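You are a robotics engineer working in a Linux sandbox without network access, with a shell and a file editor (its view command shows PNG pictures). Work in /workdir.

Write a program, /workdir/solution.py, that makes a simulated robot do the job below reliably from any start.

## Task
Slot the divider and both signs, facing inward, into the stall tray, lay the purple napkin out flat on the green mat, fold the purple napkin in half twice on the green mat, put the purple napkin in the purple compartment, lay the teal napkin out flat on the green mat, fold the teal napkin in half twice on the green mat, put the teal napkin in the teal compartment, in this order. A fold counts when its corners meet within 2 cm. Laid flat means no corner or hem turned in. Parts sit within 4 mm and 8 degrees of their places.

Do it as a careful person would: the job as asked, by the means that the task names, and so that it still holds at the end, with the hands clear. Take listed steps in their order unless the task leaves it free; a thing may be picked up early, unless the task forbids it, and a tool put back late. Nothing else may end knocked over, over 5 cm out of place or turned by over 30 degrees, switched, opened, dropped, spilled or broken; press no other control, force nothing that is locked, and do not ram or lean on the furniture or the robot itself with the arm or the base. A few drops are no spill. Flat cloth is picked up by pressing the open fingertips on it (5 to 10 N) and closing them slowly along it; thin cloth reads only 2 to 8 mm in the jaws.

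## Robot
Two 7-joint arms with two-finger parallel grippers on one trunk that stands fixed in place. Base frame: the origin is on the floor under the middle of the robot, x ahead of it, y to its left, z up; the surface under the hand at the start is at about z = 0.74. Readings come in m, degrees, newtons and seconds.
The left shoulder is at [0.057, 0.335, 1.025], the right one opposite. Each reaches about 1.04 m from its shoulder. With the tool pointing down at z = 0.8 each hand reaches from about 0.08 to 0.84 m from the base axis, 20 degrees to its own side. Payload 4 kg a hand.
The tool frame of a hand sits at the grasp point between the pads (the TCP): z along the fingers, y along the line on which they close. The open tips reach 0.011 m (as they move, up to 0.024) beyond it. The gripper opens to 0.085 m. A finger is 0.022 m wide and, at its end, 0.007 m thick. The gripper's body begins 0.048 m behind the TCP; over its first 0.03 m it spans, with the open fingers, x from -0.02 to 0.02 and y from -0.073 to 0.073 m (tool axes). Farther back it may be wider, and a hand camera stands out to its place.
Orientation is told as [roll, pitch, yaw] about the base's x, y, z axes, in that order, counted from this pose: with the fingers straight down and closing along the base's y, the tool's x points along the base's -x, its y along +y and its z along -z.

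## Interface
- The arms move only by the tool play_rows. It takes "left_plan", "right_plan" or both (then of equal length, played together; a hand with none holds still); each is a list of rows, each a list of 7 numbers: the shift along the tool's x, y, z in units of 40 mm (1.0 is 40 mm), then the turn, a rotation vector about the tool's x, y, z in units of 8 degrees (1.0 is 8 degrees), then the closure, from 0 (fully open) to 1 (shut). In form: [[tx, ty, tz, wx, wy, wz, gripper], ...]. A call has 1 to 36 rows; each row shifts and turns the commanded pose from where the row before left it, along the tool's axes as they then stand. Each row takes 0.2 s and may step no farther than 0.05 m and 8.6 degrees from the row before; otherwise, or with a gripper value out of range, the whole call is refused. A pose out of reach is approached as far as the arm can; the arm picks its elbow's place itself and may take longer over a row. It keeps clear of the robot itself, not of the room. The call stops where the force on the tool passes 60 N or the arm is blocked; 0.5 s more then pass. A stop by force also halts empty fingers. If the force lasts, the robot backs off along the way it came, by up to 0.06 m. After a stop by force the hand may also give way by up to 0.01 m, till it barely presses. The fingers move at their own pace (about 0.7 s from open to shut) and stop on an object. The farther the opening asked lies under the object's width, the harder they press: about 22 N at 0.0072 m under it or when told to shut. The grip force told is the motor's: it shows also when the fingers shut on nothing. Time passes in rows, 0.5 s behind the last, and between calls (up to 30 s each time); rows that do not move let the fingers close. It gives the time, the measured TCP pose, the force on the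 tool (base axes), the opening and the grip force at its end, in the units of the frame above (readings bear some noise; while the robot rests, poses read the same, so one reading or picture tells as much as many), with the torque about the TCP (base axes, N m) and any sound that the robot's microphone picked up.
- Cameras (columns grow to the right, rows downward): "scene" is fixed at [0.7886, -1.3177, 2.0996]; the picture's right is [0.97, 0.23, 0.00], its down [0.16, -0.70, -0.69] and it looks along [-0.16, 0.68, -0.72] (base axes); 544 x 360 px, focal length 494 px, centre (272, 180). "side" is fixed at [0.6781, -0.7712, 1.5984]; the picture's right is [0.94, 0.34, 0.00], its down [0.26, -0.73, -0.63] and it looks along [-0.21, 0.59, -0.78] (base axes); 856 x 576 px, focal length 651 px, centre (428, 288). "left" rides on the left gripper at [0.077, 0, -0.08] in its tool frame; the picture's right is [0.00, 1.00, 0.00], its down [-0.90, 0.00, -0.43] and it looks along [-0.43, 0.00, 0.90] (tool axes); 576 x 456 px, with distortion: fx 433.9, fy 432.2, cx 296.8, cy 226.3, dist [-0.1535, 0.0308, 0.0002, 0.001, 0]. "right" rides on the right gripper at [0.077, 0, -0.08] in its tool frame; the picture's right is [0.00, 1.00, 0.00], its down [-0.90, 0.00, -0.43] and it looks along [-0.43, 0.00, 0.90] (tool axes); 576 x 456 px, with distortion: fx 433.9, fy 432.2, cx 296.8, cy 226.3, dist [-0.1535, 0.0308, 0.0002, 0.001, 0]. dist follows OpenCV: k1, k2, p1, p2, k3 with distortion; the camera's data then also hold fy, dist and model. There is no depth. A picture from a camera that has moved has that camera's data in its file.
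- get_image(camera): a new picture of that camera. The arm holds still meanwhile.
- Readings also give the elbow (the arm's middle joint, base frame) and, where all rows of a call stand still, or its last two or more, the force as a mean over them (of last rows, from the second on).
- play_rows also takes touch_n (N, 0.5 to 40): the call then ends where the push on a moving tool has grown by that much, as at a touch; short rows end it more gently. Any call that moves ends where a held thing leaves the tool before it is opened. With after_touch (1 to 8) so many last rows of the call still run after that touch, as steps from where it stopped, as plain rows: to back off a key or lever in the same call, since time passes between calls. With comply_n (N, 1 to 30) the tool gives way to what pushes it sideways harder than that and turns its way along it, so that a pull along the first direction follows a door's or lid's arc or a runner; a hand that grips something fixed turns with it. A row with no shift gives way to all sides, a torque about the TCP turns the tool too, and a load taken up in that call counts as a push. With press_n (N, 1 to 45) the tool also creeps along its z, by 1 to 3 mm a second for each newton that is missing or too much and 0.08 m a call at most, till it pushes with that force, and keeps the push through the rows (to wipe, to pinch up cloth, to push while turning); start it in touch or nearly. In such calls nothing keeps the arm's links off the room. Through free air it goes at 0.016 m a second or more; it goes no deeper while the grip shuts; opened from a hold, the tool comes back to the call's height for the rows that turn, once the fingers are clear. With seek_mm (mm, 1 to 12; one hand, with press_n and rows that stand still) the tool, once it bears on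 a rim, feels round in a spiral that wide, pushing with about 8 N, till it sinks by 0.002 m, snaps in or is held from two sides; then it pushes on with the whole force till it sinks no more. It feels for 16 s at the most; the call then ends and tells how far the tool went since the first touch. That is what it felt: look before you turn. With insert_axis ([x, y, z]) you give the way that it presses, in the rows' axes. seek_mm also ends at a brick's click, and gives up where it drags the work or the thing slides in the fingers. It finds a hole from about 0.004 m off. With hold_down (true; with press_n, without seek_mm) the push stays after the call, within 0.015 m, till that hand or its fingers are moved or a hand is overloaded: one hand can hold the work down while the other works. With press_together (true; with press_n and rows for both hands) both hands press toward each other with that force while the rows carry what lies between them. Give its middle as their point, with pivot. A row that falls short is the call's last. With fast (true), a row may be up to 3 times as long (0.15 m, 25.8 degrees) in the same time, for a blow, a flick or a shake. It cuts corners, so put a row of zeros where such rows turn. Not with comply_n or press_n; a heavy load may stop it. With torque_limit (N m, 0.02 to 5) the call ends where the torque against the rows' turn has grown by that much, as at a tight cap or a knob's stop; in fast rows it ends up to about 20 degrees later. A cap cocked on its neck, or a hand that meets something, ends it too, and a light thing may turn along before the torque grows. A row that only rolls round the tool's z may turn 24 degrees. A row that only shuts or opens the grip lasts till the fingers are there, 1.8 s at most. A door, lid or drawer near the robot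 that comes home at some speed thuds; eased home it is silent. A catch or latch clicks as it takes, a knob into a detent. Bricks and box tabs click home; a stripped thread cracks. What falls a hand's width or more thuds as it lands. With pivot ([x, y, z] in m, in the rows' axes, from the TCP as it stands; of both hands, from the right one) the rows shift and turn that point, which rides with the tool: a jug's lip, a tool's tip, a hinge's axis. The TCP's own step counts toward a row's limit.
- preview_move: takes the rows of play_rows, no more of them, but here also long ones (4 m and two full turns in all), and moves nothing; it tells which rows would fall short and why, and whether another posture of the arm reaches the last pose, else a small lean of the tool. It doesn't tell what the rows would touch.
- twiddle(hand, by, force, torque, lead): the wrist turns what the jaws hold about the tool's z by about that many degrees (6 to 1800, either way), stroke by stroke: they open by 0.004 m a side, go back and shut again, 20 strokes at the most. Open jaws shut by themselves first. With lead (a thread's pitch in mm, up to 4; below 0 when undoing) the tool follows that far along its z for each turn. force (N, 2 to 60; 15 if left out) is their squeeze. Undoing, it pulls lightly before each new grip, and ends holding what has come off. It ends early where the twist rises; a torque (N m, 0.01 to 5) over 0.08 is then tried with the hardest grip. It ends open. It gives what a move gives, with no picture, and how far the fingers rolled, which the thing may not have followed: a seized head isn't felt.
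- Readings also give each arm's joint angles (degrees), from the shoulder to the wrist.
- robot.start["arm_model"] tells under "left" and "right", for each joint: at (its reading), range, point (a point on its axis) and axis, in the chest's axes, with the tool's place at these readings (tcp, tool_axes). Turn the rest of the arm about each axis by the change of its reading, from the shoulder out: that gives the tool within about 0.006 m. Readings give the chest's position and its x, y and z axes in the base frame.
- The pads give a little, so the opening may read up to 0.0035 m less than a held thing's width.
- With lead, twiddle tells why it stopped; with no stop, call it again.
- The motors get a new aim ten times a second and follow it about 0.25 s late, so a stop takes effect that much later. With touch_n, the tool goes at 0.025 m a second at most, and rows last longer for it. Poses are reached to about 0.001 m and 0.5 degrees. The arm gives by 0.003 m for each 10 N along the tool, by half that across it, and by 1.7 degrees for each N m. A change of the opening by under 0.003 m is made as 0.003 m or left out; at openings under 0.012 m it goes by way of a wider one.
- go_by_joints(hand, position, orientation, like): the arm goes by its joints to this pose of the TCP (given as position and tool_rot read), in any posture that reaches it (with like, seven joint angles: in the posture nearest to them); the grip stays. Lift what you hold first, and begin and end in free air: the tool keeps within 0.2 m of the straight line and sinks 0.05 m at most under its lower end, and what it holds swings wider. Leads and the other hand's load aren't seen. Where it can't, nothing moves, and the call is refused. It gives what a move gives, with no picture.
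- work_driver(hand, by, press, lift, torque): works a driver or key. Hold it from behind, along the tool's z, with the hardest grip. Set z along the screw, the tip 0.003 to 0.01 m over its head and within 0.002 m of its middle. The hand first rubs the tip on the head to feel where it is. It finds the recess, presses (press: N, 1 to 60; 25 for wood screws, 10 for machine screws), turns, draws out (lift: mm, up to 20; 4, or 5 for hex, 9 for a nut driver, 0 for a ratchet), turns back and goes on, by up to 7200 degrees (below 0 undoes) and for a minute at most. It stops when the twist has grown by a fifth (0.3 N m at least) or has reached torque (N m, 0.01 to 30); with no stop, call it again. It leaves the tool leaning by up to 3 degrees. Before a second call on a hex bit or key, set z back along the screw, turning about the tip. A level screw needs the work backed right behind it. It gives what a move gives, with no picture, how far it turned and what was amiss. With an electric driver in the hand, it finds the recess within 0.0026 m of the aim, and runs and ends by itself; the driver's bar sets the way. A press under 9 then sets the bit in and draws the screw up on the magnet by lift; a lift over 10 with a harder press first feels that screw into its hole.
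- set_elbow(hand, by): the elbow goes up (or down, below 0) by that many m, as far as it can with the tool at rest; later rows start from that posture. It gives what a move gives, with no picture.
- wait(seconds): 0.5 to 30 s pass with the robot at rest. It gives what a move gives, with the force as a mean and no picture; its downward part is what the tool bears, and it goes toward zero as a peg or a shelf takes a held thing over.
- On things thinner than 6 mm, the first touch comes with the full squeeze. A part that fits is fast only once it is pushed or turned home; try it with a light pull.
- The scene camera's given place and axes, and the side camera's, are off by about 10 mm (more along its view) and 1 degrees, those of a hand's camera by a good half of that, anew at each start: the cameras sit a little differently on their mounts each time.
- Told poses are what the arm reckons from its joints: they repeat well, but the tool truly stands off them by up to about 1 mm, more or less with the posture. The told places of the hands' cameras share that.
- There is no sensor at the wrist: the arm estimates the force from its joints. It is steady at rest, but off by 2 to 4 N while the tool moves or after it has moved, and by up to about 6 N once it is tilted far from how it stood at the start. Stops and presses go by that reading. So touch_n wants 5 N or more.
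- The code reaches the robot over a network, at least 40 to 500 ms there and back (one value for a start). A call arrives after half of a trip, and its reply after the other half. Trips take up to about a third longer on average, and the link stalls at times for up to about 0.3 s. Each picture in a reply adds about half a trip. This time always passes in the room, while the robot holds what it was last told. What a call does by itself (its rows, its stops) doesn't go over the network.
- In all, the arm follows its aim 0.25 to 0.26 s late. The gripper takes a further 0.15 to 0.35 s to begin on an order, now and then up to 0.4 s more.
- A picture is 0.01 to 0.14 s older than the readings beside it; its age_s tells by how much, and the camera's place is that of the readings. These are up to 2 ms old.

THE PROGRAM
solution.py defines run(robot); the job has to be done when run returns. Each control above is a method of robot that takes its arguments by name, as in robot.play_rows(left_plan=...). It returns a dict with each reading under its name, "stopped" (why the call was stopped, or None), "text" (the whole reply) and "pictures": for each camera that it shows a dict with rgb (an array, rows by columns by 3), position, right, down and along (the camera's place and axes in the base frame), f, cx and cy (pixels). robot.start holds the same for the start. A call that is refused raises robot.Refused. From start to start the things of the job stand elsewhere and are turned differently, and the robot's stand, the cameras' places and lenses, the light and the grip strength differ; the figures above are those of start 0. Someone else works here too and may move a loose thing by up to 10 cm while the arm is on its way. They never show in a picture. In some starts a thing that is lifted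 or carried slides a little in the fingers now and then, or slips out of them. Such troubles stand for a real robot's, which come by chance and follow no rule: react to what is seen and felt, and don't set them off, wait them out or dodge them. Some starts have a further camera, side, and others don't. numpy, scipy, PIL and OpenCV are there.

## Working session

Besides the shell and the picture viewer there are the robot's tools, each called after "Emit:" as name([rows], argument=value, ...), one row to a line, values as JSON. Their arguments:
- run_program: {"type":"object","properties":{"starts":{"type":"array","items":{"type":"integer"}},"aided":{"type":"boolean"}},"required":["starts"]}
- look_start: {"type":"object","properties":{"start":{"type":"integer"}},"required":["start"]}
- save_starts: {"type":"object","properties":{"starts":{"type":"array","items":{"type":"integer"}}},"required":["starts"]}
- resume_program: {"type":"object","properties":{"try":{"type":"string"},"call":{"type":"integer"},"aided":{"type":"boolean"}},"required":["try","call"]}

Start 0 reads:
clock: 0.0
left_position: [0.5335, 0.331, 0.9964]
left_tool_rot: [0.0, -0.1, 0.1]
left_wrist_force: [0.0, 0.0, 0.0]
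left_moment: [0.0, 0.0, 0.0]
left_grip_width: 0.0853
left_finger_force: 0.1
left_joint angles: [-30.8, 33.6, -51.7, 83.0, 26.7, 76.1, 157.3]
left_elbow: [0.253, 0.4541, 1.3781]
right_position: [0.3271, -0.554, 1.0645]
right_tool_rot: [-0.1, -0.1, -0.1]
right_wrist_force: [0.0, 0.0, 0.0]
right_moment: [0.0, 0.0, 0.0]
right_grip_width: 0.0853
right_finger_force: 0.1
right_joint angles: [-27.7, 5.4, 13.9, 97.5, -1.3, 77.1, -138.2]
right_elbow: [0.0941, -0.3538, 1.4438]
chest position: [0.0001, -0.0, 1.0247]
chest axes: [[1.0, 0.0, 0.0], [0.0, 1.0, 0.0], [0.0, 0.0, 1.0]]
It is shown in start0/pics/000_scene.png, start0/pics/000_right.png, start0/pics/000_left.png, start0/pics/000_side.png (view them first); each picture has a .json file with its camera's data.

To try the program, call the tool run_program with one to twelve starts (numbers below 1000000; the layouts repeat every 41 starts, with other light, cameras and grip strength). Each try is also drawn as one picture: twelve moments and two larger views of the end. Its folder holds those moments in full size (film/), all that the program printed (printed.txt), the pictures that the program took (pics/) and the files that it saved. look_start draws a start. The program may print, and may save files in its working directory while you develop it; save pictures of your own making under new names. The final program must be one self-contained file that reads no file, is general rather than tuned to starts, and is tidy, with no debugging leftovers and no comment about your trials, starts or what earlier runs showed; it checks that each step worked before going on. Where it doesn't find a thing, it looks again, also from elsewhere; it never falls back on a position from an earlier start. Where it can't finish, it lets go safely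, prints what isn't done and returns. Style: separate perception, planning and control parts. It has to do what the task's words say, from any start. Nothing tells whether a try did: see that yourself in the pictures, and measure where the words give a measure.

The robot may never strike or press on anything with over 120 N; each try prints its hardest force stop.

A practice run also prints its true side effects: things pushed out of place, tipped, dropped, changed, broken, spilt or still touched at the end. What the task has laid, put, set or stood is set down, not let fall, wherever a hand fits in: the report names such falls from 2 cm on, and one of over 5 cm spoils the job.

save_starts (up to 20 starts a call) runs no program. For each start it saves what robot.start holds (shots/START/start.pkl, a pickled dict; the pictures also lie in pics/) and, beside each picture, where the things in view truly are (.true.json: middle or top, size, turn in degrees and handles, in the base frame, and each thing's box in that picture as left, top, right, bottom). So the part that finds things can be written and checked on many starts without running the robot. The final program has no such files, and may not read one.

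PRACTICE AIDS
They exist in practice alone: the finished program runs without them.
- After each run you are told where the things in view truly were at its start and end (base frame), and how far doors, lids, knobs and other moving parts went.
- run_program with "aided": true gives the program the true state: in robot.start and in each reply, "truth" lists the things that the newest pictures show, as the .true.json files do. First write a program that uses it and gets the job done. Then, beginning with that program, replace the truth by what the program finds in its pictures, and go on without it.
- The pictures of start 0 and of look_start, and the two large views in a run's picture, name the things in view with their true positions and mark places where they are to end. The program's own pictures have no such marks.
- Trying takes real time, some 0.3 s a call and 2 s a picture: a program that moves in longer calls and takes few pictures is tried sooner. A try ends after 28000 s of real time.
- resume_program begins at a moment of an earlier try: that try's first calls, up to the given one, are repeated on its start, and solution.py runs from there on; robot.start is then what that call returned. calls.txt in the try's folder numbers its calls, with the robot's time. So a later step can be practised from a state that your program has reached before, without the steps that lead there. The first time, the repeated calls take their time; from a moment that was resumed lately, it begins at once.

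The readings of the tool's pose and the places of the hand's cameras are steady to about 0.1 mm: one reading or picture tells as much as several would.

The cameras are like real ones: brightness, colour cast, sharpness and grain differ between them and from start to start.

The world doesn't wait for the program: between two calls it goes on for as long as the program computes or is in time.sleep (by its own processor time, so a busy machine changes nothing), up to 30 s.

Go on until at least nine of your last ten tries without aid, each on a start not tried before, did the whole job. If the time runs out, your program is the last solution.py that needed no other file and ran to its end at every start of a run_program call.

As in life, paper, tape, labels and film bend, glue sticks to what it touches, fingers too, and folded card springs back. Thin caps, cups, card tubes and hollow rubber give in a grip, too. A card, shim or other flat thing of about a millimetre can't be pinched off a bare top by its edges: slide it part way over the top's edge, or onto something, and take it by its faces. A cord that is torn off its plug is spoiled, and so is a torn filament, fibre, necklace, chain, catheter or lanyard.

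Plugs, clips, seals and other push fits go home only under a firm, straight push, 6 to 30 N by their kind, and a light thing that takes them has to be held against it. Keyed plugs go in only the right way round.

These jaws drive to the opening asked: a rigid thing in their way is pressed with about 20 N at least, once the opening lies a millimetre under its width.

```bash
cd /workdir; ls -laR . | head -60; nproc; free -g; python3 -c "import numpy, scipy, cv2, PIL, sys; print(sys.version, numpy.__version__, scipy.__version__, cv2.__version__, PIL.__version__)"; pip list 2>/dev/null
```

```text
.:
total 16
drwxr-xr-x  4 agent agent 4096 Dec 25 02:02 .
drwxr-xr-x 22 root  root  4096 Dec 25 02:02 ..
drwxr-xr-x  2 agent agent 4096 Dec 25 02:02 pics
drwxr-xr-x  3 agent agent 4096 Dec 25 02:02 start0

./pics:
total 8
drwxr-xr-x 2 agent agent 4096 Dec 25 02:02 .
drwxr-xr-x 4 agent agent 4096 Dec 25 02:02 ..

./start0:
total 12
drwxr-xr-x 3 agent agent 4096 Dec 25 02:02 .
drwxr-xr-x 4 agent agent 4096 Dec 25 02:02 ..
drwxr-xr-x 2 agent agent 4096 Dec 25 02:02 pics

./start0/pics:
total 1688
drwxr-xr-x 2 agent agent   4096 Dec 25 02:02 .
drwxr-xr-x 3 agent agent   4096 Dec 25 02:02 ..
-rw-r--r-- 1 agent agent    272 Jan  1  1970 000_left.json
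-rw-r--r-- 1 agent agent 365012 Jan  1  1970 000_left.png
-rw-r--r-- 1 agent agent    272 Jan  1  1970 000_right.json
-rw-r--r-- 1 agent agent 272927 Jan  1  1970 000_right.png
-rw-r--r-- 1 agent agent    196 Jan  1  1970 000_scene.json
-rw-r--r-- 1 agent agent 283853 Jan  1  1970 000_scene.png
-rw-r--r-- 1 agent agent    197 Jan  1  1970 000_side.json
-rw-r--r-- 1 agent agent 773132 Jan  1  1970 000_side.png
2
               total        used        free      shared  buff/cache   available
Mem:               3           0           3           0           0           3
Swap:              0           0           0
3.13.15 (main, Aug  5 2026, 12:25:43) [GCC 15.3.0] 2.3.5 1.16.1 4.12.0 12.3.0
```

View /workdir/start0/pics/000_scene.png

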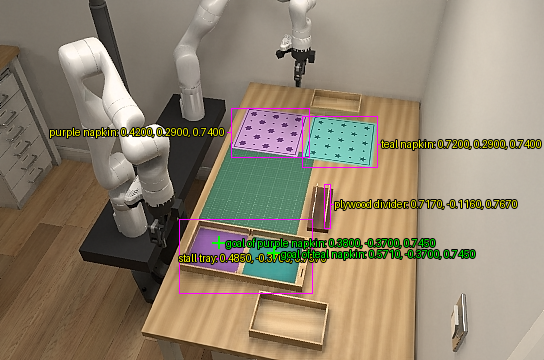

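View /workdir/start0/pics/000_side.png

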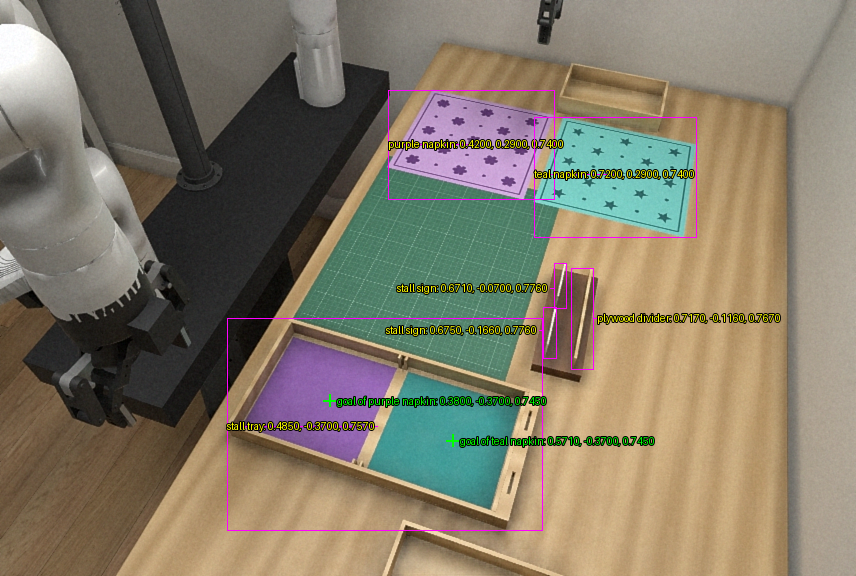

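View /workdir/start0/pics/000_left.png

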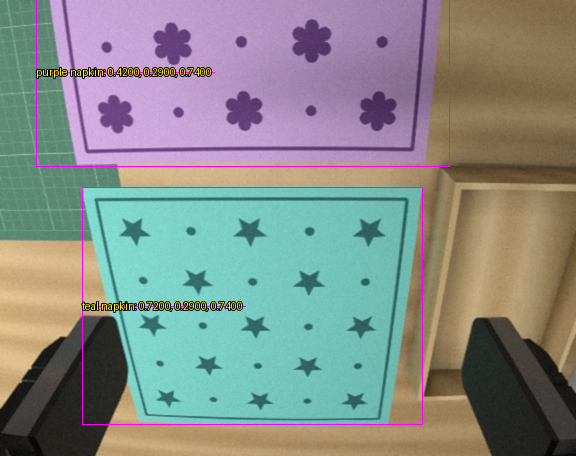

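View /workdir/start0/pics/000_right.png

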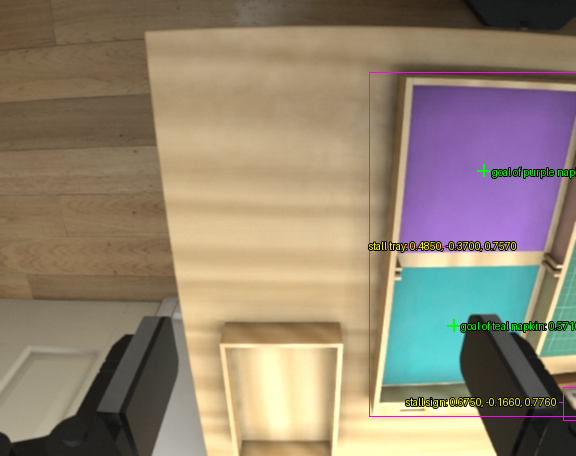

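Emit:
save_starts(starts=[0,1,2,3,4,5,6,7,8,9,10,11,12,13,14,15,16,17,18,19])

```text
shots/0: start.pkl, pics/000_scene.true.json, pics/000_right.true.json, pics/000_left.true.json, pics/000_side.true.json
shots/1: start.pkl, pics/000_scene.true.json, pics/000_right.true.json, pics/000_left.true.json, pics/000_side.true.json
shots/2: start.pkl, pics/000_scene.true.json, pics/000_right.true.json, pics/000_left.true.json, pics/000_side.true.json
shots/3: start.pkl, pics/000_scene.true.json, pics/000_right.true.json, pics/000_left.true.json, pics/000_side.true.json
shots/4: start.pkl, pics/000_scene.true.json, pics/000_right.true.json, pics/000_left.true.json, pics/000_side.true.json
shots/5: start.pkl, pics/000_scene.true.json, pics/000_right.true.json, pics/000_left.true.json, pics/000_side.true.json
shots/6: start.pkl, pics/000_scene.true.json, pics/000_right.true.json, pics/000_left.true.json, pics/000_side.true.json
shots/7: start.pkl, pics/000_scene.true.json, pics/000_right.true.json, pics/000_left.true.json, pics/000_side.true.json
shots/8: start.pkl, pics/000_scene.true.json, pics/000_right.true.json, pics/000_left.true.json, pics/000_side.true.json
shots/9: start.pkl, pics/000_scene.true.json, pics/000_right.true.json, pics/000_left.true.json, pics/000_side.true.json
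shots/10: start.pkl, pics/000_scene.true.json, pics/000_right.true.json, pics/000_left.true.json, pics/000_side.true.json
shots/11: start.pkl, pics/000_scene.true.json, pics/000_right.true.json, pics/000_left.true.json, pics/000_side.true.json
shots/12: start.pkl, pics/000_scene.true.json, pics/000_right.true.json, pics/000_left.true.json, pics/000_side.true.json
shots/13: start.pkl, pics/000_scene.true.json, pics/000_right.true.json, pics/000_left.true.json, pics/000_side.true.json
shots/14: start.pkl, pics/000_scene.true.json, pics/000_right.true.json, pics/000_left.true.json, pics/000_side.true.json
shots/15: start.pkl, pics/000_scene.true.json, pics/000_right.true.json, pics/000_left.true.json, pics/000_side.true.json
shots/16: start.pkl, pics/000_scene.true.json, pics/000_right.true.json, pics/000_left.true.json, pics/000_side.true.json
shots/17: start.pkl, pics/000_scene.true.json, pics/000_right.true.json, pics/000_left.true.json, pics/000_side.true.json
shots/18: start.pkl, pics/000_scene.true.json, pics/000_right.true.json, pics/000_left.true.json, pics/000_side.true.json
shots/19: start.pkl, pics/000_scene.true.json, pics/000_right.true.json, pics/000_left.true.json, pics/000_side.true.json
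```

```bash
cd /workdir; cat start0/pics/*.json
```

```text
{"position": [0.4563, 0.3309, 1.0764], "right": [-0.0019, 1.0, 0.0019], "down": [0.9017, 0.0009, 0.4324], "along": [0.4324, 0.0025, -0.9017], "f": 433.9, "cx": 296.8, "cy": 226.3, "fy": 432.2, "dist": [-0.1535, 0.0308, 0.0002, 0.001, 0], "model": "radial", "age_s": 0.025}{"position": [0.2491, -0.5544, 1.1443], "right": [0.001, 1.0, -0.0004], "down": [0.902, -0.0006, 0.4318], "along": [0.4318, -0.0008, -0.902], "f": 433.9, "cx": 296.8, "cy": 226.3, "fy": 432.2, "dist": [-0.1535, 0.0308, 0.0002, 0.001, 0], "model": "radial", "age_s": 0.023}{"position": [0.7886, -1.3177, 2.0996], "right": [0.974, 0.2266, 0.0], "down": [0.163, -0.7004, -0.6949], "along": [-0.1575, 0.6769, -0.7191], "f": 494.5, "cx": 272.0, "cy": 180.0, "age_s": 0.036}{"position": [0.6781, -0.7712, 1.5984], "right": [0.9421, 0.3354, 0.0], "down": [0.2606, -0.7319, -0.6296], "along": [-0.2112, 0.5931, -0.777], "f": 650.8, "cx": 428.0, "cy": 288.0, "age_s": 0.041}
```

Emit:
save_starts(starts=[20,21,22,23,24,25,26,27,28,29,30,31,32,33,34,35,36,37,38,39])

```text
shots/20: start.pkl, pics/000_scene.true.json, pics/000_right.true.json, pics/000_left.true.json, pics/000_side.true.json
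shots/21: start.pkl, pics/000_scene.true.json, pics/000_right.true.json, pics/000_left.true.json, pics/000_side.true.json
shots/22: start.pkl, pics/000_scene.true.json, pics/000_right.true.json, pics/000_left.true.json, pics/000_side.true.json
shots/23: start.pkl, pics/000_scene.true.json, pics/000_right.true.json, pics/000_left.true.json, pics/000_side.true.json
shots/24: start.pkl, pics/000_scene.true.json, pics/000_right.true.json, pics/000_left.true.json, pics/000_side.true.json
shots/25: start.pkl, pics/000_scene.true.json, pics/000_right.true.json, pics/000_left.true.json, pics/000_side.true.json
shots/26: start.pkl, pics/000_scene.true.json, pics/000_right.true.json, pics/000_left.true.json, pics/000_side.true.json
shots/27: start.pkl, pics/000_scene.true.json, pics/000_right.true.json, pics/000_left.true.json, pics/000_side.true.json
shots/28: start.pkl, pics/000_scene.true.json, pics/000_right.true.json, pics/000_left.true.json, pics/000_side.true.json
shots/29: start.pkl, pics/000_scene.true.json, pics/000_right.true.json, pics/000_left.true.json, pics/000_side.true.json
shots/30: start.pkl, pics/000_scene.true.json, pics/000_right.true.json, pics/000_left.true.json, pics/000_side.true.json
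shots/31: start.pkl, pics/000_scene.true.json, pics/000_right.true.json, pics/000_left.true.json, pics/000_side.true.json
shots/32: start.pkl, pics/000_scene.true.json, pics/000_right.true.json, pics/000_left.true.json, pics/000_side.true.json
shots/33: start.pkl, pics/000_scene.true.json, pics/000_right.true.json, pics/000_left.true.json, pics/000_side.true.json
shots/34: start.pkl, pics/000_scene.true.json, pics/000_right.true.json, pics/000_left.true.json, pics/000_side.true.json
shots/35: start.pkl, pics/000_scene.true.json, pics/000_right.true.json, pics/000_left.true.json, pics/000_side.true.json
shots/36: start.pkl, pics/000_scene.true.json, pics/000_right.true.json, pics/000_left.true.json, pics/000_side.true.json
shots/37: start.pkl, pics/000_scene.true.json, pics/000_right.true.json, pics/000_left.true.json, pics/000_side.true.json
shots/38: start.pkl, pics/000_scene.true.json, pics/000_right.true.json, pics/000_left.true.json, pics/000_side.true.json
shots/39: start.pkl, pics/000_scene.true.json, pics/000_right.true.json, pics/000_left.true.json, pics/000_side.true.json
```

```bash
cd /workdir; ls shots/0 shots/0/pics; cat shots/0/pics/000_side.true.json; echo; cat shots/1/pics/000_side.true.json; python3 -c "
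import pickle
d=pickle.load(open('shots/0/start.pkl','rb'))
for k,v in d.items():
    if k=='pictures':
        for c,p in v.items(): print(c,{a:(b if a!='rgb' else b.shape) for a,b in p.items()})
    else: print(k,':',v)
"
```

```text
shots/0:
pics
start.pkl

shots/0/pics:
000_left.json
000_left.png
000_left.true.json
000_right.json
000_right.png
000_right.true.json
000_scene.json
000_scene.png
000_scene.true.json
000_side.json
000_side.png
000_side.true.json
{"time_s": 0.0, "things": [{"name": "plywood divider", "centre": [0.717, -0.116, 0.767], "size": [0.183, 0.004, 0.044], "yaw": -87.0, "tilt": 0, "foot_top_z": [0.745, 0.789], "box": [571, 268, 593, 369]}, {"name": "stall sign", "centre": [0.671, -0.07, 0.776], "size": [0.072, 0.002, 0.06], "yaw": -87.0, "tilt": 0, "foot_top_z": [0.746, 0.806], "box": [554, 263, 566, 308]}, {"name": "stall sign", "centre": [0.675, -0.166, 0.776], "size": [0.072, 0.002, 0.06], "yaw": -87.0, "tilt": 0, "foot_top_z": [0.746, 0.806], "box": [543, 307, 556, 358]}, {"name": "purple napkin", "centre": [0.42, 0.29, 0.74], "corners": [[0.28, 0.43, 0.74], [0.28, 0.15, 0.74], [0.56, 0.15, 0.74], [0.56, 0.43, 0.74]], "top_z": 0.74, "own_corners": [[0.28, 0.43, 0.74], [0.28, 0.15, 0.74], [0.56, 0.15, 0.74], [0.56, 0.43, 0.74]], "lies_open": 1.0, "box": [388, 90, 554, 199]}, {"name": "green mat", "top": [0.45, -0.035, 0.74], "size": [0.44, 0.36], "yaw": -90.0}, {"name": "purple compartment", "top": [0.38, -0.37, 0.745], "size": [0.182, 0.183], "yaw": -90.0}, {"name": "teal napkin", "centre": [0.72, 0.29, 0.74], "corners": [[0.58, 0.43, 0.74], [0.58, 0.15, 0.74], [0.86, 0.15, 0.74], [0.86, 0.43, 0.74]], "top_z": 0.74, "own_corners": [[0.58, 0.43, 0.74], [0.58, 0.15, 0.74], [0.86, 0.15, 0.74], [0.86, 0.43, 0.74]], "lies_open": 1.0, "box": [534, 117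, 696, 237]}, {"name": "teal compartment", "top": [0.571, -0.37, 0.745], "size": [0.182, 0.183], "yaw": -90.0}, {"name": "stall tray", "centre": [0.485, -0.37, 0.757], "size": [0.196, 0.406, 0.034], "yaw": -90.0, "tilt": 0, "foot_top_z": [0.74, 0.774], "box": [227, 318, 542, 530]}]}
{"time_s": 0.0, "things": [{"name": "plywood divider", "centre": [0.662, -0.141, 0.767], "size": [0.183, 0.004, 0.044], "yaw": -115.0, "tilt": 0, "foot_top_z": [0.745, 0.789], "box": [489, 299, 544, 355]}, {"name": "stall sign", "centre": [0.643, -0.079, 0.776], "size": [0.072, 0.002, 0.06], "yaw": -115.0, "tilt": 0, "foot_top_z": [0.746, 0.806], "box": [503, 289, 525, 320]}, {"name": "stall sign", "centre": [0.602, -0.166, 0.776], "size": [0.072, 0.002, 0.06], "yaw": -115.0, "tilt": 0, "foot_top_z": [0.746, 0.806], "box": [475, 311, 498, 343]}, {"name": "purple napkin", "centre": [0.37, 0.29, 0.74], "corners": [[0.23, 0.43, 0.74], [0.23, 0.15, 0.74], [0.51, 0.15, 0.74], [0.51, 0.43, 0.74]], "top_z": 0.74, "own_corners": [[0.23, 0.43, 0.74], [0.23, 0.15, 0.74], [0.51, 0.15, 0.74], [0.51, 0.43, 0.74]], "lies_open": 1.0, "box": [368, 175, 501, 248]}, {"name": "green mat", "top": [0.4, -0.035, 0.74], "size": [0.44, 0.36], "yaw": -90.0}, {"name": "purple compartment", "top": [0.33, -0.37, 0.745], "size": [0.182, 0.183], "yaw": -90.0}, {"name": "teal napkin", "centre": [0.67, 0.29, 0.74], "corners": [[0.53, 0.43, 0.74], [0.53, 0.15, 0.74], [0.81, 0.15, 0.74], [0.81, 0.43, 0.74]], "top_z": 0.74, "own_corners": [[0.53, 0.43, 0.74], [0.53, 0.15, 0.74], [0.81, 0.15, 0.74], [0.81, 0.43, 0.74]], "lies_open": 1.0, "box": [486, 190, 615, 270]}, {"name": "teal compartment", "top": [0.521, -0.37, 0.745], "size": [0.182, 0.183], "yaw": -90.0}, {"name": "sign block", "centre": [0.642, -0.132, 0.75], "size": [0.2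, 0.076, 0.02], "yaw": -115.0, "tilt": 0, "foot_top_z": [0.74, 0.76], "box": [464, 298, 550, 367]}, {"name": "stall tray", "centre": [0.435, -0.37, 0.757], "size": [0.196, 0.406, 0.034], "yaw": -90.0, "tilt": 0, "foot_top_z": [0.74, 0.774], "box": [258, 328, 492, 454]}]}stopped : None
text : clock: 0.0
left_position: [0.5335, 0.331, 0.9964]
left_tool_rot: [0.0, -0.1, 0.1]
left_wrist_force: [0.0, 0.0, 0.0]
left_moment: [0.0, 0.0, 0.0]
left_grip_width: 0.0853
left_finger_force: 0.1
left_joint angles: [-30.8, 33.6, -51.7, 83.0, 26.7, 76.1, 157.3]
left_elbow: [0.253, 0.4541, 1.3781]
right_position: [0.3271, -0.554, 1.0645]
right_tool_rot: [-0.1, -0.1, -0.1]
right_wrist_force: [0.0, 0.0, 0.0]
right_moment: [0.0, 0.0, 0.0]
right_grip_width: 0.0853
right_finger_force: 0.1
right_joint angles: [-27.7, 5.4, 13.9, 97.5, -1.3, 77.1, -138.2]
right_elbow: [0.0941, -0.3538, 1.4438]
chest position: [0.0001, -0.0, 1.0247]
chest axes: [[1.0, 0.0, 0.0], [0.0, 1.0, 0.0], [0.0, 0.0, 1.0]]
clock : 0.0
left_position : [0.5335, 0.331, 0.9964]
left_tool_rot : [0.0, -0.1, 0.1]
left_wrist_force : [0.0, 0.0, 0.0]
left_moment : [0.0, 0.0, 0.0]
left_grip_width : 0.0853
left_finger_force : 0.1
left_joint angles : [-30.8, 33.6, -51.7, 83.0, 26.7, 76.1, 157.3]
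left_elbow : [0.253, 0.4541, 1.3781]
right_position : [0.3271, -0.554, 1.0645]
right_tool_rot : [-0.1, -0.1, -0.1]
right_wrist_force : [0.0, 0.0, 0.0]
right_moment : [0.0, 0.0, 0.0]
right_grip_width : 0.0853
right_finger_force : 0.1
right_joint angles : [-27.7, 5.4, 13.9, 97.5, -1.3, 77.1, -138.2]
right_elbow : [0.0941, -0.3538, 1.4438]
chest position : [0.0001, -0.0, 1.0247]
chest axes : [[1.0, 0.0, 0.0], [0.0, 1.0, 0.0], [0.0, 0.0, 1.0]]
scene {'position': array([ 0.7886, -1.3177,  2.0996]), 'right': array([0.974 , 0.2266, 0.    ]), 'down': array([ 0.163 , -0.7004, -0.6949]), 'along': array([-0.1575,  0.6769, -0.7191]), 'f': 494.5, 'cx': 272.0, 'cy': 180.0, 'age_s': 0.036, 'rgb': (360, 544, 3)}
right {'position': array([ 0.2491, -0.5544,  1.1443]), 'right': array([ 1.e-03,  1.e+00, -4.e-04]), 'down': array([ 9.020e-01, -6.000e-04,  4.318e-01]), 'along': array([ 4.318e-01, -8.000e-04, -9.020e-01]), 'f': 433.9, 'cx': 296.8, 'cy': 226.3, 'fy': 432.2, 'dist': array([-0.1535,  0.0308,  0.0002,  0.001 ,  0.    ]), 'model': 'radial', 'age_s': 0.023, 'rgb': (456, 576, 3)}
left {'position': array([0.4563, 0.3309, 1.0764]), 'right': array([-0.0019,  1.    ,  0.0019]), 'down': array([9.017e-01, 9.000e-04, 4.324e-01]), 'along': array([ 0.4324,  0.0025, -0.9017]), 'f': 433.9, 'cx': 296.8, 'cy': 226.3, 'fy': 432.2, 'dist': array([-0.1535,  0.0308,  0.0002,  0.001 ,  0.    ]), 'model': 'radial', 'age_s': 0.025, 'rgb': (456, 576, 3)}
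side {'position': array([ 0.6781, -0.7712,  1.5984]), 'right': array([0.9421, 0.3354, 0.    ]), 'down': array([ 0.2606, -0.7319, -0.6296]), 'along': array([-0.2112,  0.5931, -0.777 ]), 'f': 650.8, 'cx': 428.0, 'cy': 288.0, 'age_s': 0.041, 'rgb': (576, 856, 3)}
arm_model : {'left': {'at': [-30.8, 33.62, -51.74, 82.98, 26.69, 76.08, 157.3], 'range': [[-175.0, 175.0], [-126.0, 126.0], [-175.0, 175.0], [2.0, 145.0], [-175.0, 175.0], [-117.0, 117.0], [-175.0, 175.0]], 'point': [[0.06, 0.33, -0.1284], [0.0572, 0.3346, 0.0], [0.154, 0.3997, 0.1752], [0.2525, 0.4539, 0.3531], [0.4379, 0.3707, 0.3062], [0.5328, 0.3311, 0.281], [0.5332, 0.331, 0.1135]], 'axis': [[0.0, 0.0, -1.0], [-0.5121, 0.8589, 0.0], [0.4756, 0.2835, 0.8327], [0.2445, 0.8667, -0.4347], [0.8968, -0.3726, -0.2385], [0.384, 0.9233, 0.0016], [0.0025, 0.0007, -1.0]], 'slides': [False, False, False, False, False, False, False], 'tcp': [0.5336, 0.3311, -0.0285], 'tool_axes': [[-1.0, -0.002, -0.0025], [-0.002, 1.0, 0.0007], [0.0025, 0.0007, -1.0]]}, 'right': {'at': [-27.74, 5.4, 13.88, 97.54, -1.33, 77.09, -138.21], 'range': [[-175.0, 175.0], [-126.0, 126.0], [-175.0, 175.0], [2.0, 145.0], [-175.0, 175.0], [-117.0, 117.0], [-175.0, 175.0]], 'point': [[0.06, -0.33, -0.1284], [0.0575, -0.3348, 0.0], [0.0721, -0.3496, 0.2094], [0.0938, -0.3541, 0.4187], [0.2495, -0.4849, 0.3725], [0.3265, -0.5537, 0.349], [0.3269, -0.5538, 0.1816]], 'axis': [[0.0, 0.0, 1.0], [0.4654, 0.8851, 0.0], [-0.0834, 0.0438, -0.9956], [0.6632, 0.7481, -0.0226], [-0.7264, 0.6507, 0.2213], [0.6672, 0.7449, 0.0], [-0.0017, 0.0015, 1.0]], 'slides': [False, False, False, False, False, False, False], 'tcp': [0.3272, -0.5541, 0.0395], 'tool_axes': [[-1.0, 0.001, -0.0017], [0.001, 1.0, -0.0015], [0.0017, -0.0015, -1.0]]}}
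```

Emit:
save_starts(starts=[40,41,42])

```text
shots/40: start.pkl, pics/000_scene.true.json, pics/000_right.true.json, pics/000_left.true.json, pics/000_side.true.json
shots/41: start.pkl, pics/000_scene.true.json, pics/000_right.true.json, pics/000_left.true.json, pics/000_side.true.json
shots/42: start.pkl, pics/000_scene.true.json, pics/000_right.true.json, pics/000_left.true.json, pics/000_side.true.json
```

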